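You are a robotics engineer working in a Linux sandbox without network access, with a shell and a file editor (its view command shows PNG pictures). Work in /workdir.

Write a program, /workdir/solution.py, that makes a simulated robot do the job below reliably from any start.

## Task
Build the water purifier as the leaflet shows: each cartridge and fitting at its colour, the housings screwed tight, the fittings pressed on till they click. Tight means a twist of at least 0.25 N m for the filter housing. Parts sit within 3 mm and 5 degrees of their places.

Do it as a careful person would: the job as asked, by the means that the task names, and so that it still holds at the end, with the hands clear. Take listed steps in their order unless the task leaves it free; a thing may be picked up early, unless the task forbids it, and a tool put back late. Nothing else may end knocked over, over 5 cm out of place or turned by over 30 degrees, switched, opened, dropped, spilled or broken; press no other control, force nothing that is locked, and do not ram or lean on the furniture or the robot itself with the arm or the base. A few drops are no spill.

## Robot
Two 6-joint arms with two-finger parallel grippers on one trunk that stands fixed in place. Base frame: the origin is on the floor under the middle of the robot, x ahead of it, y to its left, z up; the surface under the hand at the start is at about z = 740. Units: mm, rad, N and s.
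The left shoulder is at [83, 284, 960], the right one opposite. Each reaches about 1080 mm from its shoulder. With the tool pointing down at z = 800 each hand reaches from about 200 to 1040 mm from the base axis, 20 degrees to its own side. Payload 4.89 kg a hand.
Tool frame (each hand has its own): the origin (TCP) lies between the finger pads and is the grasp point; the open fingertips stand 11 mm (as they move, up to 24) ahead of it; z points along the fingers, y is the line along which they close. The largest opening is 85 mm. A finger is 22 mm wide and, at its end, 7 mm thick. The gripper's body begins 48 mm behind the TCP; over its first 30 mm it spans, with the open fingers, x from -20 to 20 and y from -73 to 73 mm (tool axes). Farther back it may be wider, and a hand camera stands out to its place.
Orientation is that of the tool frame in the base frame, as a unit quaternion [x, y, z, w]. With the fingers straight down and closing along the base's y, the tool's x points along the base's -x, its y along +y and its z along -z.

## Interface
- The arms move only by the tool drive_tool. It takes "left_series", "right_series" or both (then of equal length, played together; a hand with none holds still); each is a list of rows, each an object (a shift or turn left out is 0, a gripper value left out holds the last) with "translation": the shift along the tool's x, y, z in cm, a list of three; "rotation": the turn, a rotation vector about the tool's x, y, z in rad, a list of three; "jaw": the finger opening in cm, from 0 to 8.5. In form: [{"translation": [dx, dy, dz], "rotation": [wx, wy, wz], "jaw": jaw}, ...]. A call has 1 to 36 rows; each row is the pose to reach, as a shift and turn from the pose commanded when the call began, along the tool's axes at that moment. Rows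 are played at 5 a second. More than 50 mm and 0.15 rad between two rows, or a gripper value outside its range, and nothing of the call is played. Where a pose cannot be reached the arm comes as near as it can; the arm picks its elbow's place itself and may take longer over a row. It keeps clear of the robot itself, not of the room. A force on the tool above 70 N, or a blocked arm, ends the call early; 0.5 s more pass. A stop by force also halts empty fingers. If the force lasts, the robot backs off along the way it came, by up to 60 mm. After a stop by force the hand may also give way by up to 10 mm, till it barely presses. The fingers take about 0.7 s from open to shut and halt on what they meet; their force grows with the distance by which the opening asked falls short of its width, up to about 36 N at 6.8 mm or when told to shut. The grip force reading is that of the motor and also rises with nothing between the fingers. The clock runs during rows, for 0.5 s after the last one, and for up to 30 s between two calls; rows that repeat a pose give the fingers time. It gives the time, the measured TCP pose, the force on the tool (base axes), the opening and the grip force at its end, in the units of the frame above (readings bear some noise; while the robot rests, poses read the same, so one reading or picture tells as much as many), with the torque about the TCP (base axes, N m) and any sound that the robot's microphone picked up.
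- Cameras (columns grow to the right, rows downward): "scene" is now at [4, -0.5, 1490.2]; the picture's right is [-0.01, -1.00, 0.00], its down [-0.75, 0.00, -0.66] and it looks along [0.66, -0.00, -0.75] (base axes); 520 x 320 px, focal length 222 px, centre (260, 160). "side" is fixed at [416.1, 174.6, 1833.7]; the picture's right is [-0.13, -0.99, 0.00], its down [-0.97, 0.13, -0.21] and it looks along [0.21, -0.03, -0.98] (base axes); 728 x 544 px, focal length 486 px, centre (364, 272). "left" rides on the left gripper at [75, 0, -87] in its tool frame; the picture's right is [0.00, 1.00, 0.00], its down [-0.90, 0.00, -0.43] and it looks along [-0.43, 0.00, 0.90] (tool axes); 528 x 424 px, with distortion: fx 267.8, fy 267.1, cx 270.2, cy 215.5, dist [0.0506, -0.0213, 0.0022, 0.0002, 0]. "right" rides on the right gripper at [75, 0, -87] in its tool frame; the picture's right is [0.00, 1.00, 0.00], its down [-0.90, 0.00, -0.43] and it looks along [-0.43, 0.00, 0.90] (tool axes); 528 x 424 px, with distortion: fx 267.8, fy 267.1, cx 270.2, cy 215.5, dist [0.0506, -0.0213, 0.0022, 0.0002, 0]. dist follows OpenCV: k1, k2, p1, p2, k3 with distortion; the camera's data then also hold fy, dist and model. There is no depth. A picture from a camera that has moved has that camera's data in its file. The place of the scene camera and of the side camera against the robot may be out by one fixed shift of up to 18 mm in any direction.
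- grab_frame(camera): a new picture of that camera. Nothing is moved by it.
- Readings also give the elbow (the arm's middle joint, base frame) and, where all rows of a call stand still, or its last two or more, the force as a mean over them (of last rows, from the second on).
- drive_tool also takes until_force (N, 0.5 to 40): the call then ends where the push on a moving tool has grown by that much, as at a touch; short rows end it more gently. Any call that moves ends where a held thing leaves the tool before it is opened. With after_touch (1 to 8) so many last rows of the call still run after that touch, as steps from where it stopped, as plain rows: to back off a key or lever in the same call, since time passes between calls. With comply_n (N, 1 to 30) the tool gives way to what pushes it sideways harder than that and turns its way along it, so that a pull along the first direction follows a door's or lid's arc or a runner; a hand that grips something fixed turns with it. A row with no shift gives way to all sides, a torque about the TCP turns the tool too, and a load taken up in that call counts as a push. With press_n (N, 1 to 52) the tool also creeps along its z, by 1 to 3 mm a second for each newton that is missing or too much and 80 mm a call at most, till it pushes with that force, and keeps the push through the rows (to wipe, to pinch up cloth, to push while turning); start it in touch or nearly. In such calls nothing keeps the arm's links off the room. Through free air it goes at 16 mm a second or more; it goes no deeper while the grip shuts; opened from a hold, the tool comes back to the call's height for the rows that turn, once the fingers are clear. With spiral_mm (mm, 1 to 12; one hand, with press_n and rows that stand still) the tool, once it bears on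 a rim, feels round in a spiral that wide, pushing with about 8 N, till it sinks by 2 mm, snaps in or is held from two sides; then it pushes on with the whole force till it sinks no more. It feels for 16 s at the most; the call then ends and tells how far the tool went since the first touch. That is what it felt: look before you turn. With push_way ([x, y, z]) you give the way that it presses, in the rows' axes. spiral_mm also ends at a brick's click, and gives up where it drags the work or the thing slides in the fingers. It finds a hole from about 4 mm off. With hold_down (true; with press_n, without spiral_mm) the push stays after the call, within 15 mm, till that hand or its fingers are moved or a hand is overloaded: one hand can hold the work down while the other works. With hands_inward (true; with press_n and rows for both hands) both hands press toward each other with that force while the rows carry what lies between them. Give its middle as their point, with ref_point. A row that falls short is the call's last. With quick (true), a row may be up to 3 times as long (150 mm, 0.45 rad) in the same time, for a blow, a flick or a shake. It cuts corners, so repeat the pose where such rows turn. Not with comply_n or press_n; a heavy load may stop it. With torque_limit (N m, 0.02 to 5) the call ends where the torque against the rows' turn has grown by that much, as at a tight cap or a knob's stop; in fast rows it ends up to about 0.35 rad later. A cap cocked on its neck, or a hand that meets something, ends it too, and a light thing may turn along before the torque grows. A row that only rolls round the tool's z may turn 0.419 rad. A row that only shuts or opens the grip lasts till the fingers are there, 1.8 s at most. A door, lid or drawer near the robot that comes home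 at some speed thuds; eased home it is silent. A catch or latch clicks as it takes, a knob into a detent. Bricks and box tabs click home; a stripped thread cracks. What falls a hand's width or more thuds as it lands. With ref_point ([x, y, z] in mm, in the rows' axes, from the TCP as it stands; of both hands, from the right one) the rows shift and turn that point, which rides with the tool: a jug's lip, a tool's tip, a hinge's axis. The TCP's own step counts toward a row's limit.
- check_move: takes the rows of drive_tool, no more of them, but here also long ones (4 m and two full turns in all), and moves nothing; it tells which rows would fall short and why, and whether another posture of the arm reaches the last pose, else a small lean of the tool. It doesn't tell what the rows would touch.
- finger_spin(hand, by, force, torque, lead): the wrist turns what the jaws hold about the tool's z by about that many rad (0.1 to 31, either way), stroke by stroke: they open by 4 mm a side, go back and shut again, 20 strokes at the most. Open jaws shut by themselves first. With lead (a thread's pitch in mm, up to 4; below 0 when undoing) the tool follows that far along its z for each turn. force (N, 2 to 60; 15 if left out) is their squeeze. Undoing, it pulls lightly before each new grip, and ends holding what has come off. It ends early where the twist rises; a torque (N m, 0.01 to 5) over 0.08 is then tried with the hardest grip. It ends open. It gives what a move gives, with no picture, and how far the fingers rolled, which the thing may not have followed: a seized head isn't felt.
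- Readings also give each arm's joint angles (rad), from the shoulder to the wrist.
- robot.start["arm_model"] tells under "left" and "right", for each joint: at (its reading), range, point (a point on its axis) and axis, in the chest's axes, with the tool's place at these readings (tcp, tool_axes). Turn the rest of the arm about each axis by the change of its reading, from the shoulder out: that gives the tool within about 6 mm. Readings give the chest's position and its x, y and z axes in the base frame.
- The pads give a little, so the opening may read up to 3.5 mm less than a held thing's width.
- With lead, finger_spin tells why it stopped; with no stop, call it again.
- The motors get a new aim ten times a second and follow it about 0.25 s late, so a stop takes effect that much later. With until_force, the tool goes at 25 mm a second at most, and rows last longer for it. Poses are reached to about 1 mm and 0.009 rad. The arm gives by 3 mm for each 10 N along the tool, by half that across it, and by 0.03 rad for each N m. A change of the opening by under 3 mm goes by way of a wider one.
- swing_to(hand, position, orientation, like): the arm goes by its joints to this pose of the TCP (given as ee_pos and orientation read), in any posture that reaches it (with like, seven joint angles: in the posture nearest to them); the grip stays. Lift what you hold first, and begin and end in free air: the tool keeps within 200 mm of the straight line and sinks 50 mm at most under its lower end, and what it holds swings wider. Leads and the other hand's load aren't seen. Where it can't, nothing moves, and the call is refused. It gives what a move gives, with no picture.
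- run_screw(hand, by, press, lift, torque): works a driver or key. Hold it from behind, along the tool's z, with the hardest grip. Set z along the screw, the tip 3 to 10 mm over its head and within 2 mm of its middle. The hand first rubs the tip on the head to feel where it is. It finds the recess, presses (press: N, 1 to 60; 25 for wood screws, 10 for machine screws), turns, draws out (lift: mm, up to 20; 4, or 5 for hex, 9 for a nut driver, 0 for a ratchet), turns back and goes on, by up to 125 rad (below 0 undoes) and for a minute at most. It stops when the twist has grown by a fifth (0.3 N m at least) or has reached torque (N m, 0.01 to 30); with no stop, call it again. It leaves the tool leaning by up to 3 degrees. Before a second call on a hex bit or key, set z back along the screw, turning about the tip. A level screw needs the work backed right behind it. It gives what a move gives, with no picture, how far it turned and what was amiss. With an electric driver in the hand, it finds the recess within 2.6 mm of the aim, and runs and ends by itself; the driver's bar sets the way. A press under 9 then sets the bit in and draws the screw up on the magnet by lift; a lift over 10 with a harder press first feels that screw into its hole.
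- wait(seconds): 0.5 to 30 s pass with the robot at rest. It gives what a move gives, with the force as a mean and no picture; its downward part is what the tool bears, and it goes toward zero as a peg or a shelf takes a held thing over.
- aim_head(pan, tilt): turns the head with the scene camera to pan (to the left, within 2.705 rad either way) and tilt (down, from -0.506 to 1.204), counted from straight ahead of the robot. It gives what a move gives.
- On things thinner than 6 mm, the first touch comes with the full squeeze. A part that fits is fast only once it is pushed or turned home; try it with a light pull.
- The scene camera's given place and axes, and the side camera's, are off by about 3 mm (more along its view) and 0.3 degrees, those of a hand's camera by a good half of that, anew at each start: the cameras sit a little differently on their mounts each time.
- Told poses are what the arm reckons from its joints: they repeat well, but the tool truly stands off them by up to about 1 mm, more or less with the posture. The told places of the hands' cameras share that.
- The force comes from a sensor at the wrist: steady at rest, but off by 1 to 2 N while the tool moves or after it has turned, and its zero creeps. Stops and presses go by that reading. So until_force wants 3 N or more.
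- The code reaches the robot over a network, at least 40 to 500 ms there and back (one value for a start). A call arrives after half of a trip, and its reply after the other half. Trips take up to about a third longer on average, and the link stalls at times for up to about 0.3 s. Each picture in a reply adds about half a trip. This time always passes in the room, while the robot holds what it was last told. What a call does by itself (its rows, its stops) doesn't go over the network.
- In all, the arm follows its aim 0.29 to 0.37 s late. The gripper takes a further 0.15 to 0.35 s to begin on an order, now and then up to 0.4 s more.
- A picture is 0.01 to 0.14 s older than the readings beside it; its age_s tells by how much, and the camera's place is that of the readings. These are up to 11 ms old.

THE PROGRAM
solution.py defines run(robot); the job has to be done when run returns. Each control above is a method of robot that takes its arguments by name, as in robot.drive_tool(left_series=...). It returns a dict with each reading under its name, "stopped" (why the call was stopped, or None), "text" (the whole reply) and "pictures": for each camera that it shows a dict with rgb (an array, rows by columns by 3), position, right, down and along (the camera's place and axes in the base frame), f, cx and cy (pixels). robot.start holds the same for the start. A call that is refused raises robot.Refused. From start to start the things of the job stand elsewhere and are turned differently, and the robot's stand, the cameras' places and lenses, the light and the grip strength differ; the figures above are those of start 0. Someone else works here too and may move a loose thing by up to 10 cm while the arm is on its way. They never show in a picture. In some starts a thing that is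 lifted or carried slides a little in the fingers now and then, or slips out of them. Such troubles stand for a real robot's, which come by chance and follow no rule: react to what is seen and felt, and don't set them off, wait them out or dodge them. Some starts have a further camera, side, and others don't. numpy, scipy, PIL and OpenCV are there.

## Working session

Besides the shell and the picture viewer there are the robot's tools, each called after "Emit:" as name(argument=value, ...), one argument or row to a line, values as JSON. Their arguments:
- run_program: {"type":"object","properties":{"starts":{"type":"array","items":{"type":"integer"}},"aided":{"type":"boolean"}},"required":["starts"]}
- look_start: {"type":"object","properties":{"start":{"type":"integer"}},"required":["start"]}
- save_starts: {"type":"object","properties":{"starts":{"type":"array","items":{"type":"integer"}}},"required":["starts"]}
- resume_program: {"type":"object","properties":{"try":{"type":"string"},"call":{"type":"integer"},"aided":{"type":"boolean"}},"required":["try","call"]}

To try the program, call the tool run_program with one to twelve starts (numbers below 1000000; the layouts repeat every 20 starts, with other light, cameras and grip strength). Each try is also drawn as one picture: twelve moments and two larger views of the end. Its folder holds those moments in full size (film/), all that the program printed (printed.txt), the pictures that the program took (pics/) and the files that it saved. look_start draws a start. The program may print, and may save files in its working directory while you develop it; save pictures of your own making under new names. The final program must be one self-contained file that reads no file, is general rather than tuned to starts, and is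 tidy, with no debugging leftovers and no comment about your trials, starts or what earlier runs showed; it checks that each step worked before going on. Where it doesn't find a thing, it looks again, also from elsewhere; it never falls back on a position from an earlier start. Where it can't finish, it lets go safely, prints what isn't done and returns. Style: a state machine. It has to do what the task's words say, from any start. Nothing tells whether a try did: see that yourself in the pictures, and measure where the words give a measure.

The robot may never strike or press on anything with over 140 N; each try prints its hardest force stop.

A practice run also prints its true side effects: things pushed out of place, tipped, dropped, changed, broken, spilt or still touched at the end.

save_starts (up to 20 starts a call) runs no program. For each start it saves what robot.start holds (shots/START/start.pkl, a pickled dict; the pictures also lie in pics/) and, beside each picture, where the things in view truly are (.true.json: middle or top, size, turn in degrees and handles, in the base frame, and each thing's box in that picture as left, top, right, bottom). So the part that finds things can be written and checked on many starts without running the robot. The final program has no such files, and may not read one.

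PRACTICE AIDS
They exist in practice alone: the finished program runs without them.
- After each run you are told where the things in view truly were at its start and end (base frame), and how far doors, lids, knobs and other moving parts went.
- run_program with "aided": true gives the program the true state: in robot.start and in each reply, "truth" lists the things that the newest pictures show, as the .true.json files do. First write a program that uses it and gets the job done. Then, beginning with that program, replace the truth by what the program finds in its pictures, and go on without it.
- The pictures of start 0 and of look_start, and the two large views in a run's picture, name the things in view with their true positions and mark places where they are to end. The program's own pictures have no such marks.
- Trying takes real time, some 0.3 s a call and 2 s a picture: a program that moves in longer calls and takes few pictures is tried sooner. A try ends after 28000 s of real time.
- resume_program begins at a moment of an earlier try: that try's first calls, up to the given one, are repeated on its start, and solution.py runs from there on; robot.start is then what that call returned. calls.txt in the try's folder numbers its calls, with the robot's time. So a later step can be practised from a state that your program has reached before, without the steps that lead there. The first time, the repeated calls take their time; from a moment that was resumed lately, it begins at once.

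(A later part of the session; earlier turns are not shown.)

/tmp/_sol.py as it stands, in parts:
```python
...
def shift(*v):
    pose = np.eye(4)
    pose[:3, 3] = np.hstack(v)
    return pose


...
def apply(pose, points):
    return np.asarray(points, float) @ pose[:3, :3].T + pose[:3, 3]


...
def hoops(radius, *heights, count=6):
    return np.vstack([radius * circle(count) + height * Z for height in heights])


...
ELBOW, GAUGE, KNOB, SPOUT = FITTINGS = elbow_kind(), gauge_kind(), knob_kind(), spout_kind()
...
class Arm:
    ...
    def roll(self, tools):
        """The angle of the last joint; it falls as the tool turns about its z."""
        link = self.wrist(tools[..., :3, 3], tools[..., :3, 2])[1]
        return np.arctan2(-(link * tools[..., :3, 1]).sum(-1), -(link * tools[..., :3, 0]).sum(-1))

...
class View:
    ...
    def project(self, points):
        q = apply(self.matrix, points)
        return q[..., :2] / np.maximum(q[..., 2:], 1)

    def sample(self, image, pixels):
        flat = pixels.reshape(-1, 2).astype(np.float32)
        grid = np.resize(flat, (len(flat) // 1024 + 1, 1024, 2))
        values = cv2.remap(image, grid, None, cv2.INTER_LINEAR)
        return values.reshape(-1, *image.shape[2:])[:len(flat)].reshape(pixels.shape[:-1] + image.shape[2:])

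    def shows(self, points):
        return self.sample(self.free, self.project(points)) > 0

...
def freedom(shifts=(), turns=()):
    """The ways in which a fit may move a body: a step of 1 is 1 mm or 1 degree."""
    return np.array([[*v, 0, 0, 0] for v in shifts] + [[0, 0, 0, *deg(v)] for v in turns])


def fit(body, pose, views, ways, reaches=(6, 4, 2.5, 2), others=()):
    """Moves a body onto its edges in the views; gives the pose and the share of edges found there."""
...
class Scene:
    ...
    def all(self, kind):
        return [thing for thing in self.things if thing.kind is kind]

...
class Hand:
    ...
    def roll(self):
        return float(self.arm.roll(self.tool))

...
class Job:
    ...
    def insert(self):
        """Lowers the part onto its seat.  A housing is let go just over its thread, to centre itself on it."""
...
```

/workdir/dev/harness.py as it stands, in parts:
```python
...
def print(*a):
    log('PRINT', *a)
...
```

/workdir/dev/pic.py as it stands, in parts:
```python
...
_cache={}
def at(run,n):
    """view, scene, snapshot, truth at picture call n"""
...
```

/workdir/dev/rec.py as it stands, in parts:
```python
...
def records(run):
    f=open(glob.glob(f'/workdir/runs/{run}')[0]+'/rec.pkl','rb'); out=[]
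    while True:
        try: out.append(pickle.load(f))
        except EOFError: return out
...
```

```bash
cd /workdir && cat src/70_job.py; cat dev/harness.py
```

```text
# ------------------------------------------------------------------ the job

SURVEY_LEVEL = 1100.0
STATIONS = (((450, 380), (720, -160)), ((740, 380), (450, -150)), ((720, 140), (450, -450)), ((450, 110), (740, -450)))
THREAD_RISE, THREAD_LEAD = 8.3, 2.9
EASY_TURN = 17.4
TIGHT_TWIST = 0.35
TRIES = 16


@dataclass(eq=False)
class Step:
    """A sort of part, its place in the base's frame, and how far it slides down over or into what bears it.
    It notes the thing that sits there, how far that was turned, and whether it has clicked or is tight."""
    kind: Kind
    place: np.ndarray
    entry: float
    thing: Thing = None
    turned: float = 0.0
    fast: bool = False
    done: bool = False

    @property
    def hover(self):
        return self.entry + 12

    @property
    def seat(self):
        """Where the part is to sit now: a housing rides on its thread till it is screwed down."""
        rise = max(0.0, THREAD_RISE - THREAD_LEAD * self.turned / (2 * np.pi))
        return shift(self.place + rise * (self.kind is HOUSING) * Z)


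def leaflet_steps():
    steps = [Step(RING, np.array([x, BOSS_Y, DECK]), 14) for x in BOSS_X]
    steps += [Step(kind, np.array([x, BOSS_Y, BOSS_TOP]), 15) for kind, x in zip(CARTRIDGES, BOSS_X)]
    steps += [Step(BUNG, np.array([x, BOSS_Y, BOSS_TOP + 80]), 10) for x in BOSS_X]
    steps += [Step(HOUSING, np.array([x, BOSS_Y, DECK + 3]), 101) for x in BOSS_X]
    pegs = dict(zip(FITTINGS, PEG_X))
    return steps + [Step(kind, np.array([pegs[kind], PEG_Y, DECK]), 14) for kind in (KNOB, GAUGE, SPOUT, ELBOW)]


State = enum.Enum("State", "SURVEY CHOOSE FIND SEARCH AIM GRASP CARRY ALIGN SET_DOWN INSERT PRESS VERIFY "
                           "REGRIP CENTRE SCREW TIGHTEN INSPECT RECOVER FINISH")


class Job:
    """The state machine.  Each state is the method of its name and gives the next state."""

    def __init__(self, robot):
        self.robot = robot
        self.hands = [Hand(robot, name) for name in HOMES]
        self.scene = Scene()
        self.planner = Planner(self.scene, self.hands)
        self.steps = leaflet_steps()
        self.hand = self.hands[0]
        self.plan = self.held = self.goal = self.origin = self.overview = None
        self.tries, self.jolted, self.tours = 0, False, itertools.count()

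    def run(self):
        state = State.SURVEY
        while state:
            try:
                state = getattr(self, state.name.lower())()
            except (Trouble, self.robot.Refused) as trouble:
                print(f"{state.name.lower()}: {trouble}")
                state = None if state is State.FINISH else State.RECOVER

    # ---- means

    @property
    def step(self):
        return next((step for step in self.steps if not step.done), None)

    @property
    def seat(self):
        return self.scene.base.pose @ self.step.seat

    @property
    def target(self):
        """The tool's pose with the held part at its goal."""
        return (self.scene.base.pose @ self.goal if self.plan.mounts else self.plan.goal) @ inverse(self.held)

    def stacked(self, step, kind):
        """The step of the given kind that has its place over or under that of this step."""
        return min((other for other in self.steps if other.kind is kind),
                   key=lambda other: abs(other.place[0] - step.place[0]))

    def out_of_tries(self):
        self.tries += 1
        return self.tries > TRIES

    def holding(self):
        return self.held is not None and abs(self.hand.opening - self.plan.hold.width) < 5

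    def check_hold(self):
        if not self.holding():
            raise Trouble(f"the {self.plan.thing.kind.name} has slipped")

    def go(self, goal):
        balls, load = hand_balls(self.hand.opening), None
        if self.held is not None:
            load = self.plan.thing
            balls = np.vstack([balls, np.insert(apply(self.held, load.kind.body.points[::3]), 3, 0, axis=1)])
        corners = self.planner.route(self.hand, goal, balls, load)
        if corners is None:
            raise Trouble("no clear way")
        self.hand.travel(corners)

    def work_with(self, chosen):
        """Parks every hand but the chosen one."""
        for self.hand in sorted(self.hands, key=lambda hand: hand is not self.hand):
            if self.hand is not chosen and not self.hand.parked:
                self.go(self.hand.home)
        self.hand = chosen or self.hand

    def look(self):
        if self.held is not None:
            self.plan.thing.pose = self.hand.tool @ self.held
        return self.hand.look()

    def look_down_on(self, point):
        """Views of a place on the table from two sides."""
        if self.held is None:
            self.work_with(min(self.hands, key=lambda hand: np.linalg.norm(hand.arm.root - point) + 150 * hand.parked))
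        views = []
        for offset in ((45, 70), (0, -70)):
            x, y = np.clip(point[:2] + offset, (380, -800), (1000, 380))
            self.go(self.hand.arm.within_reach(placed(FINGERS_DOWN, (x, y, 1020))))
            views.append(self.look())
        return views

    def check_base(self, views):
        """Measures the base, and looks for it where it has been moved; tells whether it was at its place."""
        if self.scene.confirm_base(views):
            return True
        if not self.scene.seek_base(self.look_down_on(self.scene.base.middle)):
            raise Trouble("the base is not in sight")
        return False

    def tour(self):
        """Views of the whole table, by hand; each tour takes them from other places than the last."""
        views, offset = {hand: [] for hand in self.hands}, next(self.tours) % 4 * np.array([-25.0, -30, 15])
        for places in STATIONS:
            travel_together(self.hands, [placed(FINGERS_DOWN, (*place, SURVEY_LEVEL) + offset) for place in places])
            for hand in self.hands:
                views[hand].append(hand.look())
        return views

    def lower(self, past=5.0):
        """Lowers the part till it bears, at most so far past its goal, and feels for the way in where it stops short."""
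        hand, target = self.hand, self.target
        touched = hand.feel(shift(0, 0, self.shortfall()) @ target, shift(0, 0, -past) @ target, 6)
        guided = self.holding() and (self.plan.mounts or self.plan.thing.kind is SPOUT)
        if guided and touched and self.shortfall() > 3.5 and not hand.heard_click():
            hand.spiral()

    def shortfall(self):
        return self.hand.tool[2, 3] - self.target[2, 3]

    def let_go(self):
        """Opens the fingers and draws them back from the part."""
        self.plan.thing.pose, self.held = self.hand.tool @ self.held, None
        self.hand.grip(max(self.plan.hold.opening, self.hand.opening + 8))
        self.hand.travel([self.plan.hold.backed(self.hand.tool)], step=15)

    def adopt(self, thing):
        """Notes that the thing sits at the seat of the open step, and gives the state that follows."""
        step = self.step
        step.thing, thing.mounted, step.done = thing, True, step.fast or step.kind is not HOUSING
        if step.kind in CARTRIDGES:
            self.stacked(step, BUNG).place[:2] = (inverse(self.scene.base.pose) @ thing.pose)[:2, 3]
        if not step.done:
            return State.REGRIP
        print(f"done: {step.kind.name}")
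        self.plan, self.tries = None, 0
        self.planner.shunned.clear()
        return State.CHOOSE

    # ---- states

    def survey(self):
        """Looks over the table, finds the large things, trues the cameras on the base and finds the parts."""
        if self.out_of_tries():
            return State.FINISH
        by_hand = self.tour()
        views, scene = sum(by_hand.values(), []), self.scene
        for hand, own in by_hand.items():
            hand.white = table_white(own, scene.level)
            for view in own:
                view.balance(hand.white)
        if not scene.furnish(Search(views, *WORK_AREA, 5)):
            return State.SURVEY
        for hand, own in by_hand.items():
            hand.mount = calibrate(own, scene.base.pose)[0]
        scene.confirm_base(views)
        scene.stock(views)
        self.tries = 0
        return State.CHOOSE

    def choose(self):
        """Plans the next move for the leaflet's first open step."""
        if not self.step or self.out_of_tries():
            return State.FINISH
        if self.jolted:
            return State.INSPECT
        if self.step.thing:
            return State.REGRIP
        things = self.scene.loose(self.step.kind)
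        for thing in things:
            if (self.step.fast or thing.kind not in FITTINGS) and sits_at(thing.kind, thing.pose, self.seat):
                return self.adopt(thing)
        self.plan = self.planner.mounting(things, self.seat, self.step.hover) if things else None
        return State.AIM if self.plan else State.SEARCH

    def find(self):
        """Looks for the part where it was last, at its seat, and round about."""
        scene, thing = self.scene, self.plan.thing
        views = self.look_down_on(thing.middle)
        scene.confirm_base(views)
        maybe_seated = thing.kind is self.step.kind and apart(thing.pose, self.seat) < 150
        if maybe_seated and scene.confirm_seat(thing, self.seat, views) or scene.confirm(thing, views):
            return State.CHOOSE
        scene.things.remove(thing)
        self.plan = None
        return State.CHOOSE if scene.seek(thing.kind, views, thing.middle, 220) else State.SEARCH

    def search(self):
        """Looks for all loose parts over the whole table, and for the one that is still missing on the base."""
        self.tries += 2
        self.work_with(None)
        self.scene.stock(sum(self.tour().values(), []))
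        if len(self.scene.all(self.step.kind)) < KIT[self.step.kind]:
            views = self.look_down_on(self.scene.base.middle)
            seated = Thing(self.step.kind, self.seat)
            if self.check_base(views) and self.scene.confirm_seat(seated, self.seat, views):
                self.scene.things.append(seated)
            else:
                self.scene.seek_on_deck(self.step.kind, views)
        return State.CHOOSE

    def aim(self):
        """Looks at the part from above and from just before it."""
        plan, thing = self.plan, self.plan.thing
        self.work_with(plan.hand)
        planned = thing.pose
        self.hand.grip(plan.hold.opening)
        self.go(self.planner.viewpoint(plan))
        views = [self.look()]
        self.scene.review(views[0], thing)
        if not self.scene.confirm(thing, views):
            return State.FIND
        if apart(thing.pose, planned) > 8:
            return State.CHOOSE
        self.go(plan.hold.backed(plan.grasp))
        return State.GRASP if self.scene.confirm(thing, views + [self.look()]) else State.FIND

    def grasp(self):
        """Takes the part and lifts it."""
        plan, hand, grasp = self.plan, self.hand, self.plan.grasp
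        if hand.feel(plan.hold.backed(grasp), grasp, 6) and apart(hand.tool, grasp) > 2.5:
            raise Trouble("the fingers met something")
        hand.grip(0)
        self.held, self.origin = inverse(plan.hold.pose), plan.thing.pose
        self.goal = inverse(self.scene.base.pose) @ plan.goal
        if not self.holding():
            self.let_go()
            raise Trouble(f"the fingers did not get the {plan.thing.kind.name}")
        if plan.mounts and sits_at(plan.thing.kind, self.origin, self.seat):
            return State.INSERT
        hand.travel([shift(0, 0, LIFT) @ hand.tool], step=12)
        return State.CARRY

    def carry(self):
        """Brings the part over its goal, higher than all that is mounted, and checks the base."""
        top = max(thing.top for thing in self.scene.built)
        rise = max(top - self.seat[2, 3], self.step.hover) + 20 if self.plan.mounts else 50
        self.go(self.hand.arm.within_reach(shift(0, 0, rise) @ self.target))
        self.overview = self.look()
        return State.ALIGN if not self.plan.mounts or self.check_base([self.overview]) else State.RECOVER

    def align(self):
        """Hovers close over the goal; measures the base and how the part sits in the fingers."""
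        thing = self.plan.thing
        self.go(shift(0, 0, self.step.hover if self.plan.mounts else 25) @ self.target)
        view = self.look()
        if self.plan.mounts:
            self.check_hold()
            self.scene.confirm_base([view])
        x, y, z = view.tool[:3, :3].T
        views = [self.overview.taken_from(view.tool), view]
        pose, quality = refit(thing.kind.body, thing.pose, views, freedom([x]), freedom([x, z], [y]))
        if quality > PRESENT:
            self.held = inverse(view.tool) @ pose
        return State.INSERT if self.plan.mounts else State.SET_DOWN

    def set_down(self):
        """Leaves the part at a spot from which it is taken anew."""
        self.lower()
        self.let_go()
        return State.CHOOSE

    def insert(self):
        """Lowers the part onto its seat.  A housing is let go just over its thread, to centre itself on it."""
        kind = self.step.kind
        self.lower(-3 if kind is HOUSING else 5)
        self.check_hold()
        if kind in FITTINGS:
            return State.PRESS
        if self.shortfall() > 5:
            raise Trouble(f"the {kind.name} did not go home")
        self.let_go()
        return State.VERIFY

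    def press(self):
        """Presses a fitting till it clicks; where no click is heard, a light pull tells whether it is fast."""
        hand = self.hand
        if not hand.heard_click() and self.shortfall() < 8:
            hand.feel(hand.tool, shift(0, 0, -self.shortfall() - 9) @ hand.tool, 14)
        if not hand.heard_click() and not hand.feel(hand.tool, shift(0, 0, 8) @ hand.tool, 4):
            raise Trouble(f"the {self.step.kind.name} did not click")
        self.step.fast = True
        self.let_go()
        return State.VERIFY

    def verify(self):
        """Looks whether the part that was let go sits at its seat."""
        thing, view = self.plan.thing, self.look()
        self.scene.confirm_base([view])
        if self.scene.confirm_seat(thing, self.seat, [view]) or self.step.fast:
            return self.adopt(thing)
        self.jolted = True
        return State.FIND

    def regrip(self):
        """Puts the fingers round the housing on its thread, of the hand that can turn it best."""
        self.plan = self.planner.screwing(self.step.thing, self.seat)
        if not self.plan:
            raise Trouble("no hand can turn the housing")
        hand, hold = self.plan.hand, self.plan.hold
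        self.goal = inverse(self.scene.base.pose) @ self.plan.goal
        self.work_with(hand)
        hand.grip(hold.opening)
        self.go(hand.arm.within_reach(hold.backed(self.plan.goal @ hold.pose)))
        if not self.check_base([self.look()]):
            return State.CHOOSE
        grasp = self.scene.base.pose @ self.goal @ hold.pose
        if hand.feel(hold.backed(grasp, 0.7), grasp, 6):
            raise Trouble("the fingers met something")
        offset = np.linalg.norm((self.step.thing.pose - self.seat)[:2, 3])
        return State.CENTRE if offset > 1.5 or self.tries > 1 else State.SCREW

    def centre(self):
        """Nudges the housing onto the middle of its thread, from two ways at right angles."""
        hand, hold = self.hand, self.plan.hold
        low = self.planner.spin(hand, hand.tool, hold, self.step.thing)[0]
        for angle in (0, min(np.pi / 2, hand.roll - low)):
            hand.twist(hold, angle)
            hand.grip(0)
            hand.grip(hold.opening)
        return State.SCREW

    def screw(self):
        """Turns the housing by one stroke of the wrist, slowly near the end of the thread."""
        hand, step, hold = self.hand, self.step, self.plan.hold
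        low, high = self.planner.spin(hand, hand.tool, hold, step.thing)
        hand.twist(hold, hand.roll - high)
        hand.grip(0)
        resisted = False
        while hand.roll > low + 0.1 and not resisted:
            before, easy = hand.roll, EASY_TURN - step.turned
            angle, speed = (easy, FAST_ROLL) if easy > 0.5 else (0.8, 0.08)
            resisted = hand.twist(hold, min(angle, before - low), speed, THREAD_LEAD, torque_limit=0.3)
            step.turned += before - hand.roll
        hand.grip(hold.opening)
        if resisted:
            return State.TIGHTEN
        if step.turned > 2 * EASY_TURN:
            step.turned = 0.0
            raise Trouble("the housing does not draw tight")
        return State.SCREW

    def tighten(self):
        """Turns the housing on by small steps, and measures the twist that it bears against that of open fingers."""
        hand, hold = self.hand, self.plan.hold
        hand.twist(hold, min(0, hand.roll - self.planner.spin(hand, hand.tool, hold, self.step.thing)[0] - 0.3))
        hand.grip(0)
        slack = hand.torque
        for _ in range(10):
            hand.twist(hold, 0.025)
            if hand.torque - slack > TIGHT_TWIST + 0.15:
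                break
        borne = hand.torque
        hand.grip(hold.opening)
        if borne - hand.torque < TIGHT_TWIST:
            return State.FINISH if self.out_of_tries() else State.SCREW
        self.step.fast = True
        hand.travel([hold.backed(hand.tool)], step=15)
        return State.VERIFY

    def inspect(self):
        """After a trouble at the base, checks that the parts that merely lie on it are still there."""
        scene, views = self.scene, self.look_down_on(self.scene.base.middle)
        self.jolted = not self.check_base(views)
        for step in self.steps if not self.jolted else ():
            bare = step.done and not step.fast and not self.stacked(step, HOUSING).thing
            plain = [view for view in views if bare and scene.in_plain_sight(step.thing, view, 0.35)]
            if plain and not scene.confirm_seat(step.thing, scene.base.pose @ step.seat, plain):
                print(f"a {step.kind.name} has left its seat")
                scene.things.remove(step.thing)
                step.thing, step.done = None, False
        return State.CHOOSE

    def recover(self):
        """Backs off after a trouble.  A part that is still held is tried again, or else put back."""
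        hand, plan = self.hand, self.plan
        if self.out_of_tries():
            return State.FINISH
        self.jolted |= bool(self.scene.things and self.scene.on_deck(hand.tool[:3, 3]))
        if self.held is not None and hand.opening > 3:
            if apart(hand.tool, self.target) < self.step.hover:
                hand.feel(hand.tool, shift(0, 0, self.step.hover - self.shortfall()) @ hand.tool, 15)
            if self.tries % 3 == 0 or not self.holding():
                self.planner.shunned.append((hand, self.target))
                self.plan = replace(plan, goal=self.origin, mounts=False)
            return State.CARRY
        if self.held is not None:
            plan.thing.pose, self.held = self.scene.settled(plan.thing.kind, hand.tool @ self.held), None
        elif plan:
            self.planner.shunned.append((plan.hand, plan.grasp))
            hand.grip(plan.hold.opening)
        if plan and apart(hand.tool, plan.grasp) < plan.hold.back:
            hand.travel([plan.hold.backed(hand.tool)], step=10)
        return State.FIND if plan and not self.step.thing else State.CHOOSE

    def finish(self):
        """Tells what is not done, sets down what is still held, and takes the hands away."""
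        for step in self.steps:
            if not step.done:
                print(f"not done: {step.kind.name}")
        if self.held is not None:
            self.plan = replace(self.plan, goal=self.origin, mounts=False)
            self.go(shift(0, 0, 25) @ self.target)
            self.set_down()
        self.work_with(None)


def run(robot):
    Job(robot).run()


# ================= development harness =================
import pickle, time, os, traceback
np.set_printoptions(precision=1, suppress=True, linewidth=200)
_log = open('log.txt', 'w', buffering=1)
_print = print
def log(*a): _log.write(' '.join(map(str, a)) + '\n')
def print(*a):
    log('PRINT', *a)
KINDS = {k.name: k for k in [TABLE, BASE, LEAFLET, TRAY, *KIT]}
def tilt_of(P): return np.degrees(np.arccos(np.clip(P[2, 2], -1, 1)))
def snapshot(j):
    th = j.scene.things
    return dict(table=j.scene.table, things=[(t.kind.name, t.pose.copy(), t.mounted) for t in th], steps=[(s.place.copy(), th.index(s.thing) if s.thing in th else None, s.turned, s.fast, s.done) for s in j.steps], hand=j.hand.name,
                cams={h.name: (h.mount, h.white) for h in j.hands}, held=j.held, tools={h.name: (h.tool, h.opening) for h in j.hands},
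                target=th.index(j.plan.thing) if j.plan and j.plan.thing in th else None, state=getattr(j, '_state', None))
class Rec:
    def __init__(s, robot):
        s.r = robot; s.start = dict(robot.start); s.Refused = robot.Refused; s.n = 0; s.job = None; s.known = []; s.truth = []; s.t = 0
        s.f = open('rec.pkl', 'wb')
    def __getattr__(s, name):
        def call(**k):
            o = getattr(s.r, name)(**k); s.n += 1; j = s.job; s.t = o.get('t', s.t)
            s.truth = o.get('truth') or []
            rec = dict(n=s.n, name=name, args=k, reply={a: b for a, b in o.items() if a != 'pictures'})
            if name == 'grab_frame':
                rec['snap'] = snapshot(j); p = dict(o['pictures'][k['camera']]); p['png'] = cv2.imencode('.png', p.pop('rgb'))[1]; rec['picture'] = p; log(f'  {s.n} pic {k["camera"]}')
            else:
                h = j.hand.name; opts = {a: b for a, b in k.items() if 'series' not in a and a != 'push_way'}
                rows = k.get(h + '_series') or []
                heard = [l for l in o['text'].split('\n') if not l.startswith(('left', 'right', 'chest', 'head pan', 't:', 'stopped in'))]
                if h + '_ee_pos' in o:
                    log(f"  {s.n} t{s.t:.0f} {h[0]} {name if name != 'drive_tool' else len(rows)}{' jaw%.0f' % (rows[-1]['jaw'] * 10) if rows and 'jaw' in rows[-1] else ''} {opts or ''} p{np.array(o[h+'_ee_pos'])} r{o[h+'_joint angles'][6]:.2f} F{np.array(o[h+'_ft_force'])} Tz{o[h+'_wrist_torque'][2]} w{o[h+'_width']} g{o[h+'_finger_force']:.0f}",
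                        ('STOP ' + o['stopped'].split('): ')[-1].replace('the force on the tool changed by as much as was asked', 'touch').split('; the commanded')[0].replace('it sank and bears again, or is held from two sides', 'sank')[:120]) if o['stopped'] else '', '|'.join(heard).replace(' tool went since the first touch', '')[:200])
            pickle.dump(rec, s.f); s.f.flush()
            return o
        return call
    def true(s, thing):
        c = [t for t in s.truth if t['name'].endswith(thing.kind.name)]
        if not c: return ''
        t = min(c, key=lambda t: np.linalg.norm(t['centre'] - thing.middle))
        return f"ERR{thing.middle - t['centre']} tilt {tilt_of(thing.pose):.0f}/{t['tilt']}" + (f" yaw {np.degrees(heading(thing.pose[:, 0])):.1f}/{t['yaw']}" if thing.kind.keyed or thing.kind is BASE else '')
_fit = fit
def fit(body, pose, views, ways, *a, **k):
    P, q = _fit(body, pose, views, ways, *a, **k)
    if not any(f.name in ('readings', 'furniture') for f in traceback.extract_stack(limit=5)):
        nm = [n for n, kd in KINDS.items() if kd.body is body]
        rev = any(f.name == 'review' for f in traceback.extract_stack(limit=5))
        if not rev or q < 0.4:
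            log(f"      {'review' if rev else 'fit'} {nm[0] if nm else '?'} v{len(views)} w{len(ways)} d{apply(P, body.middle) - apply(pose, body.middle)} r{np.degrees(rotvec_of(P @ inverse(pose)))} q{q:.2f}")
    return P, q
def run(robot):
    R = Rec(robot)
    if RESUME:
        sn = pickle.load(open(RESUME, 'rb')); R.start.setdefault('arm_model', sn['arm_model']); R.n = sn['n']
        if 'left_ee_pos' not in R.start: R.start.update(robot.wait(seconds=0.5)); R.n += 1
    j = R.job = Job(R); t0 = time.time()
    def wrap_state(name):
        f = getattr(j, name)
        def g():
            p0 = j.plan; j._state = name; c0 = time.process_time()
            if name == 'choose':
                pickle.dump({**snapshot(j), 'n': R.n, 'arm_model': R.start['arm_model']}, open(f'snap{R.n}.pkl', 'wb'))
            log(f"{name.upper()} [{j.step.kind.name if j.step else '-'}] call {R.n}")
            try: out = f()
            except (Trouble, robot.Refused): raise
            except Exception: log(traceback.format_exc()); raise
            p = j.plan
            if name == 'survey':
                for t in j.scene.things: log('    ', t.kind.name, t.middle, R.true(t))
                for h in j.hands: log('    mount', h.mount[:3, 3] - CAMERA_MOUNT[:3, 3], np.degrees(rotvec_of(inverse(CAMERA_MOUNT) @ h.mount)) * 10)
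            elif name == 'choose' and out is State.AIM:
                log(f"    plan {p.hand.name} {p.thing.kind.name} at {p.thing.middle} cost {p.cost:.1f} w{p.hold.width} lean {180 - tilt_of(p.grasp):.0f}/{180 - tilt_of(p.goal @ p.hold.pose):.0f} {'mount' if p.mounts else 'DETOUR'} {p.goal[:3, 3]} cpu {time.process_time() - c0:.1f}")
            elif (p := p or p0) and R.truth:
                if j.held is not None: p.thing.pose = j.hand.tool @ j.held
                log('    =>', R.true(p.thing), '| base', R.true(j.scene.base) if name in ('carry', 'align', 'verify', 'screw') else '')
            return out
        setattr(j, name, g)
    for st in State: wrap_state(st.name.lower())
    if RESUME:
        j.scene.table = sn['table']; j.scene.things = [Thing(KINDS[n], p, m) for n, p, m in sn['things']]
        for s, (pl, i, tu, fa, s.done) in zip(j.steps, sn['steps']): s.place, s.thing, s.turned, s.fast = pl, (None if i is None else j.scene.things[i]), tu, fa
        for h in j.hands: h.mount, h.white = sn['cams'][h.name]
        j.hand = [h for h in j.hands if h.name == sn['hand']][0]
        j.survey = lambda: State.CHOOSE
    if ONLY:
        sv = j.survey
        def survey():
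            out = sv()
            if out is State.CHOOSE:
                for i, s in enumerate(j.steps):
                    if i not in ONLY and not s.done:
                        s.turned, s.fast, s.done = 19, True, True; s.thing = Thing(s.kind, j.scene.base.pose @ s.seat, True)
                        if i < min(ONLY) or s.kind is HOUSING and 12 <= max(ONLY) and min(ONLY) >= 9: j.scene.things.append(s.thing)
            return out
        j.survey = survey; j.inspect = lambda: State.CHOOSE
    experiment(j, R) if 'experiment' in globals() else j.run()
    log(f'END t={R.t} real={time.time() - t0:.0f} left={[s.kind.name for s in j.steps if not s.done]}')
    _print(f'END t={R.t} left={[s.kind.name for s in j.steps if not s.done]}')
```

```bash
cd /workdir && cat /tmp/d4.py; cat dev/rec.py dev/pic.py dev/lib.py dev/ed.py; cat dev/brief.sh; ls; ls runs 2>/dev/null | tail -20
```

```text
import sys; sys.path.insert(0,'/workdir/dev')
from pic import *
ims=[]
for run in ['018_start31','018_start27','018_start34','018_start38','018_start21','018_start26','018_start28','018_start33','017_start22','017_start39']:
    k=0
    for r in records(run):
        if 'picture' in r and r['snap']['state']=='aim' and r['snap']['things'][r['snap']['target']][0]=='pressure gauge' and k<2:
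            k+=1
            v,S,sn,T=at(run,r['n']); t=S.things[sn['target']]
            P=fit(GAUGE.body,t.pose,[v],freedom([X,Y]),(5,3,2))[0]; Q=with_heading(GAUGE,P,[v])
            tt=[x for x in T if x['name']=='pressure gauge']
            uv=v.project(apply(P,29.7*Z)); s=np.ptp(v.project(apply(P,hoops(20,29.7,count=12))),axis=0).max()/2
            ims.append(show(v,[],box=(uv[0]-s,uv[1]-s,uv[0]+s,uv[1]+s),size=200,label=f"{run[-2:]} {np.degrees(heading(t.pose[:,0])):.0f} {np.degrees(heading(Q[:,0])):.0f}/{tt[0]['yaw'] if tt else ''}"))
    from pic import _cache; _cache.clear()
sheet(ims,6)
import pickle,glob,sys,numpy as np
def records(run):
    f=open(glob.glob(f'/workdir/runs/{run}')[0]+'/rec.pkl','rb'); out=[]
    while True:
        try: out.append(pickle.load(f))
        except EOFError: return out
def changes(run,upto=9999):
    """things that moved while no hand was near"""
    prev=None
    for r in records(run):
        o=r['reply']; T=o.get('truth')
        if r['n']>upto: break
        if r['name']=='grab_frame' or not T or not prev or len(T)!=len(prev): prev=T; continue
        for a,b in zip(prev,T):
            d=np.linalg.norm(np.subtract(a['centre'],b['centre']))
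            near=min(np.linalg.norm(np.subtract(o[h+'_ee_pos'],b['centre'])) for h in ('left','right'))
            if d>4 and near>60: print(r['n'],o['t'],a['name'],a['centre'],'->',b['centre'],'tilt',a['tilt'],b['tilt'],'L',o['left_ee_pos'],'R',o['right_ee_pos'],[l for l in o['text'].split('\n') if 'heard' in l],o['stopped'])
        prev=T
if __name__=='__main__':
    for a in sys.argv[1:]: print(a); changes(a)
import sys; sys.path.insert(0,'/workdir/dev')
from rec import *
from lib import *
KINDS = {k.name: k for k in [TABLE, BASE, LEAFLET, TRAY, *KIT]}
_cache={}
def at(run,n):
    """view, scene, snapshot, truth at picture call n"""
    if run not in _cache: _cache[run]=records(run)
    R=_cache[run]; i=[r['n'] for r in R].index(n); r=R[i]; h=r['args']['camera']; sn=r['snap']
    p=dict(r['picture']); p['rgb']=cv2.imdecode(p['png'],1)
    v=View(p,*sn['tools'][h],sn['cams'][h][0])
    white=sn['cams'][h][1]
    if white is None: white=[q['snap']['cams'][h][1] for q in R if 'snap' in q and q['snap']['cams'][h][1] is not None][0]
    v.balance(white); v.hand=h
    S=Scene(); S.table=sn['table']; S.things=[Thing(KINDS[a],b.copy(),m) for a,b,m in sn['things']]
    T=[q['reply'].get('truth') for q in R[:i+1] if q['reply'].get('truth') and q['name']!='grab_frame']
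    return v,S,sn,(T[-1] if T else None)
def pics(run):
    if run not in _cache: _cache[run]=records(run)
    return [(r['n'],r['snap']['state']) for r in _cache[run] if 'picture' in r]
if __name__=='__main__':
    ims=[]
    for n in map(int,sys.argv[2:]):
        v,S,sn,T=at(sys.argv[1],n); im=show(v,[],zoom=1.5,label=f"{n} {sn['state']}")
        for t in [S.base]+([S.things[sn['target']]] if sn['target'] is not None else []):
            m=match_edges(v,t.kind.body,t.pose,3,S.besides(t))
            for u,w in zip(v.project(apply(t.pose,m.points)),m.weights):
                cv2.circle(im,(int((528-u[0])*12),int((424-u[1])*12)),10,(0,255,0) if w>.5 else (0,0,255),-1,cv2.LINE_AA,3)
        ims.append(im)
    sheet(ims,2)
import glob,pickle,sys,os,time
_src=''.join(open(f).read() for f in sorted(glob.glob('/workdir/src/[0-9]*.py')))
open('/tmp/_sol.py','w').write(_src)
exec(compile(_src,'/tmp/_sol.py','exec'))
np.set_printoptions(precision=2,suppress=True,linewidth=170)
def toolpose(l,h):
    T=np.eye(4); T[:3,:3]=Rotation.from_quat(l[h+'_orientation']).as_matrix(); T[:3,3]=l[h+'_ee_pos']; return T
def loadv(f,h,mount=CAMERA_MOUNT,white=None):
    p=pickle.load(open(f,'rb')); T=toolpose(p['last'],h)
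    if white is None: white=np.array([104,108,104.]) if h=='left' else np.array([116,118,116.])
    v=View(p,T,p['last'][h+'_width'],mount); v.balance(white); return v
def show(v,items=(),box=None,size=None,zoom=3,mask=False,label=None):
    """items: (body,pose)"""
    im=np.clip(v.rgb[:,:,::-1]*135,0,255).astype(np.uint8)
    if mask: im[v.free==0,2]=140
    if box is None and items and size:
        uv=np.vstack([v.project(apply(p,b.points)) for b,p in items]); c=(uv.min(0)+uv.max(0))/2; s=(uv.max(0)-uv.min(0)).max()/2*1.15+6
        box=(c[0]-s,c[1]-s,c[0]+s,c[1]+s)
    if box is None: box=(0,0,im.shape[1],im.shape[0])
    if size: zoom=size/(box[2]-box[0])
    W,H=(size,size) if size else (int((box[2]-box[0])*zoom),int((box[3]-box[1])*zoom))
    M=np.array([[-zoom,0,box[2]*zoom],[0,-zoom,box[3]*zoom]],float)
    im=cv2.warpAffine(im,M,(W,H),flags=cv2.INTER_CUBIC)
    for b,p in items:
        rows=b.edges(apply(inverse(p),v.eye))
        for u in v.project(apply(p,rows[:,:3])):
            q=np.clip(M@[*u,1],-5000,5000); cv2.circle(im,(int(q[0]*8),int(q[1]*8)),8,(0,255,255),-1,cv2.LINE_AA,3)
    if label: cv2.putText(im,label,(3,14),0,.5,(255,0,255),1,cv2.LINE_AA)
    return im
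def sheet(ims,cols,f='/workdir/pics/a.png'):
    ims=list(ims); ims+=[ims[0]*0]*(-len(ims)%cols)
    cv2.imwrite(f,np.vstack([np.hstack(ims[i:i+cols]) for i in range(0,len(ims),cols)]))
def sub(f,a,b,c=1):
    import glob
    f=glob.glob(f'/workdir/src/{f}*.py')[0] if '/' not in f else f
    s=open(f).read(); assert a in s,(f,a); open(f,'w').write(s.replace(a,b,c))
#!/bin/bash
# brief log: plans, troubles, inserts
for r in "$@"; do echo "=== $r"; awk '/^[A-Z_]+ \[/{st=$1} /PRINT|plan |Traceback|Error|^END|^FIND|^RECOVER|thud|crack/{print; next} (st=="INSERT"||st=="PRESS"||st=="SET_DOWN")&&/until_force|press_n/{print; next} (st=="ALIGN"||st=="VERIFY")&&/=>/{print st,$0}' /workdir/runs/$r/log.txt | sed 's/STOP row [0-9]* ([a-z]* hand): the force on the tool changed by as much as was asked; the commanded[ a-z]*  */TOUCH /; s/| base ERR/|/; s/tilt 0\/0 //g' | sed "s|{'until_force': \([0-9]*\)}|uf\1|; s|{'press_n': 10, 'spiral_mm': 4}|SPIRAL|" | cut -c1-200; done
dev
mk.sh
pics
runs
shots
solution.py
src
start0
014_start21
014_start23
014_start25
015_start22
015_start26
015_start27
015_start34
016_start34
017_start22
017_start27
017_start34
017_start39
018_start21
018_start26
018_start27
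018_start28
018_start31
018_start33
018_start34
018_start38
```

```bash
cd /workdir && cat > /tmp/d5.py <<'E'
import sys; sys.path.insert(0,'/workdir/dev')
from pic import *
import pic
out=[]
for run in ['018_start31','018_start27','018_start34','018_start38','018_start21','018_start26','018_start28','018_start33','017_start22','017_start39']:
    for r in records(run):
        if 'picture' not in r: continue
        sn=r['snap']
        if not (sn['state']=='survey' or sn['target'] is not None and sn['things'][sn['target']][0]=='pressure gauge'): continue
        v,S,sn,T=at(run,r['n'])
        tt=[x for x in (r['reply'].get('truth') or []) if x['name']=='pressure gauge']
        if not tt or tt[0]['tilt']>3: continue
        P=shift(np.array(tt[0]['centre'])-(0,0,14.85))
        if not v.shows(apply(P,hoops(12,29.7))).all(): continue
        P=fit(GAUGE.body,P,[v],freedom([X,Y]),(5,3,2))[0]
        dial=apply(P,[hoops(rad,29.7,count=360) for rad in range(4,12)])
        c=v.sample(v.rgb,v.project(dial)).mean(0)
        red=c@(1,-1,-1); sm=sum(np.roll(red,k) for k in range(-6,7))/13
        red2=c@(1,-.5,-.5); sm2=sum(np.roll(red2,k) for k in range(-6,7))/13
        def con(sm):
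            n=sm.argmax(); return sm.max()-np.median(sm), sm.max()-np.roll(sm,-n)[40:-40].max()
        print(run[-2:],r['n'],sn['state'],'d%.0f'%np.linalg.norm(v.eye-P[:3,3]),'err %.0f'%((sm.argmax()+135-tt[0]['yaw']+180)%360-180),'%.3f %.3f'%con(sm),'| err %.0f'%((sm2.argmax()+135-tt[0]['yaw']+180)%360-180),'%.3f %.3f'%con(sm2),np.median(c,0))
    pic._cache.clear()
E
OMP_NUM_THREADS=1 python /tmp/d5.py
```

```text
31 3 survey d452 err 4 0.265 0.216 | err 4 0.082 0.065 [1.62 1.61 1.64]
31 6 survey d565 err 120 0.595 0.128 | err 11 0.056 0.038 [1.41 1.36 1.37]
31 8 survey d532 err 0 0.296 0.270 | err 0 0.104 0.094 [1.66 1.64 1.66]
31 12 survey d544 err 1 0.221 0.183 | err 1 0.076 0.062 [1.28 1.26 1.26]
31 318 aim d277 err -148 0.087 0.031 | err 4 0.023 0.010 [1.79 1.78 1.88]
31 320 aim d179 err 1 0.391 0.344 | err 1 0.140 0.130 [1.59 1.56 1.59]
31 323 find d372 err 1 0.343 0.322 | err 1 0.125 0.119 [1.51 1.49 1.53]
31 325 find d382 err 9 0.119 0.054 | err 9 0.035 0.020 [1.85 1.85 1.96]
31 329 aim d270 err 1 0.417 0.391 | err 1 0.150 0.146 [1.54 1.52 1.54]
31 331 aim d181 err 0 0.534 0.480 | err 0 0.179 0.172 [1.4  1.38 1.37]
31 336 carry d145 err -1 0.453 0.264 | err -1 0.160 0.151 [1.   0.97 0.95]
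31 338 align d145 err 1 0.488 0.298 | err 1 0.177 0.172 [1.05 1.03 1.02]
31 342 verify d180 err 1 0.524 0.449 | err 1 0.168 0.166 [1.21 1.18 1.16]
27 6 survey d532 err 0 0.226 0.212 | err 0 0.078 0.068 [1.59 1.55 1.53]
27 9 survey d448 err -1 0.213 0.189 | err -2 0.072 0.061 [1.42 1.37 1.36]
27 477 aim d282 err 1 0.345 0.331 | err 1 0.125 0.121 [1.51 1.47 1.46]
27 479 aim d184 err -1 0.276 0.214 | err -1 0.110 0.108 [1.35 1.3  1.29]
27 484 carry d151 err -3 0.446 0.391 | err -3 0.151 0.147 [1.2  1.16 1.13]
27 486 align d151 err -2 0.326 0.249 | err -2 0.114 0.108 [0.97 0.94 0.92]
27 490 verify d183 err -2 0.394 0.369 | err -2 0.142 0.138 [1.27 1.23 1.2 ]
34 6 survey d471 err 1 0.200 0.187 | err 1 0.074 0.067 [1.31 1.29 1.3 ]
34 11 survey d465 err 2 0.153 0.123 | err 3 0.060 0.045 [1.38 1.36 1.38]
34 344 aim d286 err 2 0.331 0.306 | err 2 0.119 0.117 [1.34 1.32 1.33]
34 346 aim d184 err -1 0.327 0.202 | err -2 0.139 0.129 [1.26 1.23 1.21]
34 351 carry d151 err 66 0.070 0.000 | err 0 0.028 0.001 [1.35 1.37 1.44]
34 353 align d152 err 0 0.268 0.113 | err 0 0.095 0.086 [1.11 1.08 1.06]
34 358 verify d183 err -120 0.199 0.023 | err -124 0.058 0.005 [1.35 1.37 1.45]
38 3 survey d531 err 1 0.306 0.284 | err 2 0.110 0.090 [1.72 1.69 1.68]
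38 6 survey d609 err 4 0.146 0.113 | err 4 0.052 0.032 [1.52 1.49 1.47]
38 9 survey d531 err 4 0.142 0.122 | err 5 0.050 0.030 [1.59 1.55 1.54]
38 12 survey d444 err 1 0.282 0.266 | err 1 0.099 0.086 [1.48 1.44 1.44]
38 327 aim d276 err 1 0.418 0.401 | err 1 0.147 0.145 [1.6  1.57 1.56]
38 329 aim d177 err -1 0.408 0.385 | err -1 0.153 0.151 [1.31 1.27 1.23]
38 334 carry d145 err -2 0.356 0.297 | err -2 0.111 0.107 [0.93 0.9  0.86]
38 336 align d145 err -3 0.335 0.282 | err -2 0.093 0.090 [0.84 0.81 0.78]
38 340 verify d176 err -2 0.394 0.316 | err -2 0.118 0.110 [1.04 1.   0.96]
21 3 survey d452 err -1 0.047 0.046 | err -1 0.014 0.012 [1.23 1.16 1.16]
21 6 survey d499 err 168 0.002 0.000 | err -98 0.001 0.000 [1.23 1.16 1.15]
21 9 survey d542 err -2 0.003 0.002 | err -2 0.001 0.001 [1.23 1.16 1.16]
21 11 survey d599 err 0 0.212 0.180 | err 1 0.065 0.045 [1.59 1.53 1.49]
21 12 survey d503 err 177 0.037 0.033 | err -12 0.002 0.001 [1.23 1.16 1.16]
21 310 aim d278 err 1 0.350 0.333 | err 1 0.118 0.114 [1.48 1.43 1.4 ]
21 312 aim d180 err 0 0.345 0.286 | err 0 0.102 0.100 [1.44 1.39 1.36]
21 317 carry d148 err -1 0.113 0.093 | err -1 0.050 0.046 [1.47 1.43 1.42]
21 319 align d147 err 0 0.392 0.273 | err 0 0.114 0.107 [1.32 1.29 1.28]
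21 323 verify d179 err -34 0.059 0.032 | err -30 0.077 0.050 [1.69 1.63 1.59]
26 6 survey d594 err -2 0.186 0.153 | err -1 0.067 0.046 [1.72 1.67 1.67]
26 9 survey d489 err -7 0.215 0.186 | err -6 0.065 0.042 [1.77 1.72 1.71]
26 300 aim d277 err 0 0.527 0.497 | err 0 0.191 0.186 [1.62 1.57 1.57]
26 302 aim d180 err -1 0.604 0.579 | err -1 0.223 0.221 [1.51 1.46 1.43]
26 307 carry d146 err -1 0.483 0.335 | err -1 0.161 0.157 [1.11 1.07 1.03]
26 309 align d145 err -1 0.470 0.314 | err -1 0.160 0.145 [1.06 1.03 1.01]
26 313 verify d180 err 0 0.546 0.505 | err 0 0.164 0.158 [1.33 1.29 1.25]
28 3 survey d496 err 4 0.244 0.210 | err 5 0.081 0.066 [1.66 1.59 1.57]
28 9 survey d610 err 11 0.184 0.136 | err 13 0.055 0.026 [1.61 1.54 1.51]
28 11 survey d748 err 10 0.110 0.031 | err 12 0.040 0.014 [2.23 2.18 2.2 ]
28 12 survey d470 err 6 0.145 0.121 | err 6 0.053 0.040 [1.63 1.56 1.55]
28 319 aim d280 err 2 0.364 0.351 | err 2 0.130 0.124 [1.74 1.68 1.67]
28 321 aim d181 err -1 0.246 0.179 | err 0 0.097 0.093 [1.58 1.53 1.51]
28 326 carry d148 err -2 0.370 0.219 | err -1 0.135 0.132 [1.11 1.07 1.03]
28 328 align d148 err -2 0.310 0.183 | err -1 0.115 0.105 [0.96 0.93 0.9 ]
28 332 verify d180 err -1 0.343 0.291 | err -1 0.151 0.145 [1.22 1.18 1.15]
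33 9 survey d490 err 1 0.247 0.225 | err 0 0.081 0.069 [1.58 1.54 1.53]
33 301 aim d280 err 2 0.370 0.351 | err 2 0.135 0.128 [1.53 1.5  1.49]
33 303 aim d177 err 1 0.268 0.240 | err 1 0.101 0.094 [1.7  1.67 1.67]
33 308 carry d144 err -1 0.295 0.244 | err -1 0.084 0.080 [0.84 0.81 0.77]
33 310 align d144 err -2 0.284 0.253 | err -2 0.063 0.060 [0.83 0.8  0.77]
33 315 verify d176 err -2 0.366 0.339 | err -2 0.105 0.103 [1.1  1.07 1.04]
22 3 survey d454 err 0 0.273 0.262 | err 0 0.095 0.085 [1.36 1.33 1.31]
22 6 survey d493 err 3 0.191 0.167 | err 3 0.055 0.049 [1.51 1.48 1.48]
22 8 survey d531 err 0 0.286 0.250 | err 0 0.093 0.078 [1.56 1.54 1.54]
22 9 survey d585 err 4 0.208 0.168 | err 5 0.068 0.050 [1.43 1.38 1.35]
22 11 survey d554 err -1 0.203 0.173 | err -1 0.074 0.058 [1.61 1.58 1.58]
22 295 aim d285 err 1 0.398 0.381 | err 1 0.141 0.134 [1.51 1.47 1.47]
22 297 aim d183 err -1 0.453 0.415 | err -1 0.161 0.158 [1.29 1.25 1.21]
22 302 carry d149 err 66 0.109 0.000 | err -1 0.060 0.057 [1.38 1.35 1.34]
22 304 align d150 err -2 0.296 0.115 | err -2 0.094 0.083 [1.1  1.07 1.05]
22 308 verify d181 err -148 0.131 0.016 | err -2 0.045 0.030 [1.49 1.47 1.5 ]
39 3 survey d566 err -4 0.105 0.085 | err -2 0.036 0.024 [1.37 1.33 1.32]
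39 9 survey d648 err -4 0.069 0.060 | err 0 0.015 0.009 [1.5  1.46 1.45]
39 12 survey d479 err 4 0.041 0.033 | err 4 0.017 0.014 [1.42 1.39 1.4 ]
39 357 aim d278 err 3 0.229 0.207 | err 3 0.081 0.077 [1.4  1.37 1.38]
39 359 aim d179 err -1 0.400 0.365 | err 0 0.145 0.142 [1.3  1.26 1.24]
39 364 carry d147 err -1 0.284 0.110 | err -1 0.094 0.083 [1.14 1.11 1.1 ]
39 366 align d147 err -1 0.274 0.052 | err -2 0.092 0.080 [1.04 1.   0.99]
39 370 verify d179 err -1 0.071 0.012 | err 0 0.034 0.031 [1.5  1.47 1.49]
```

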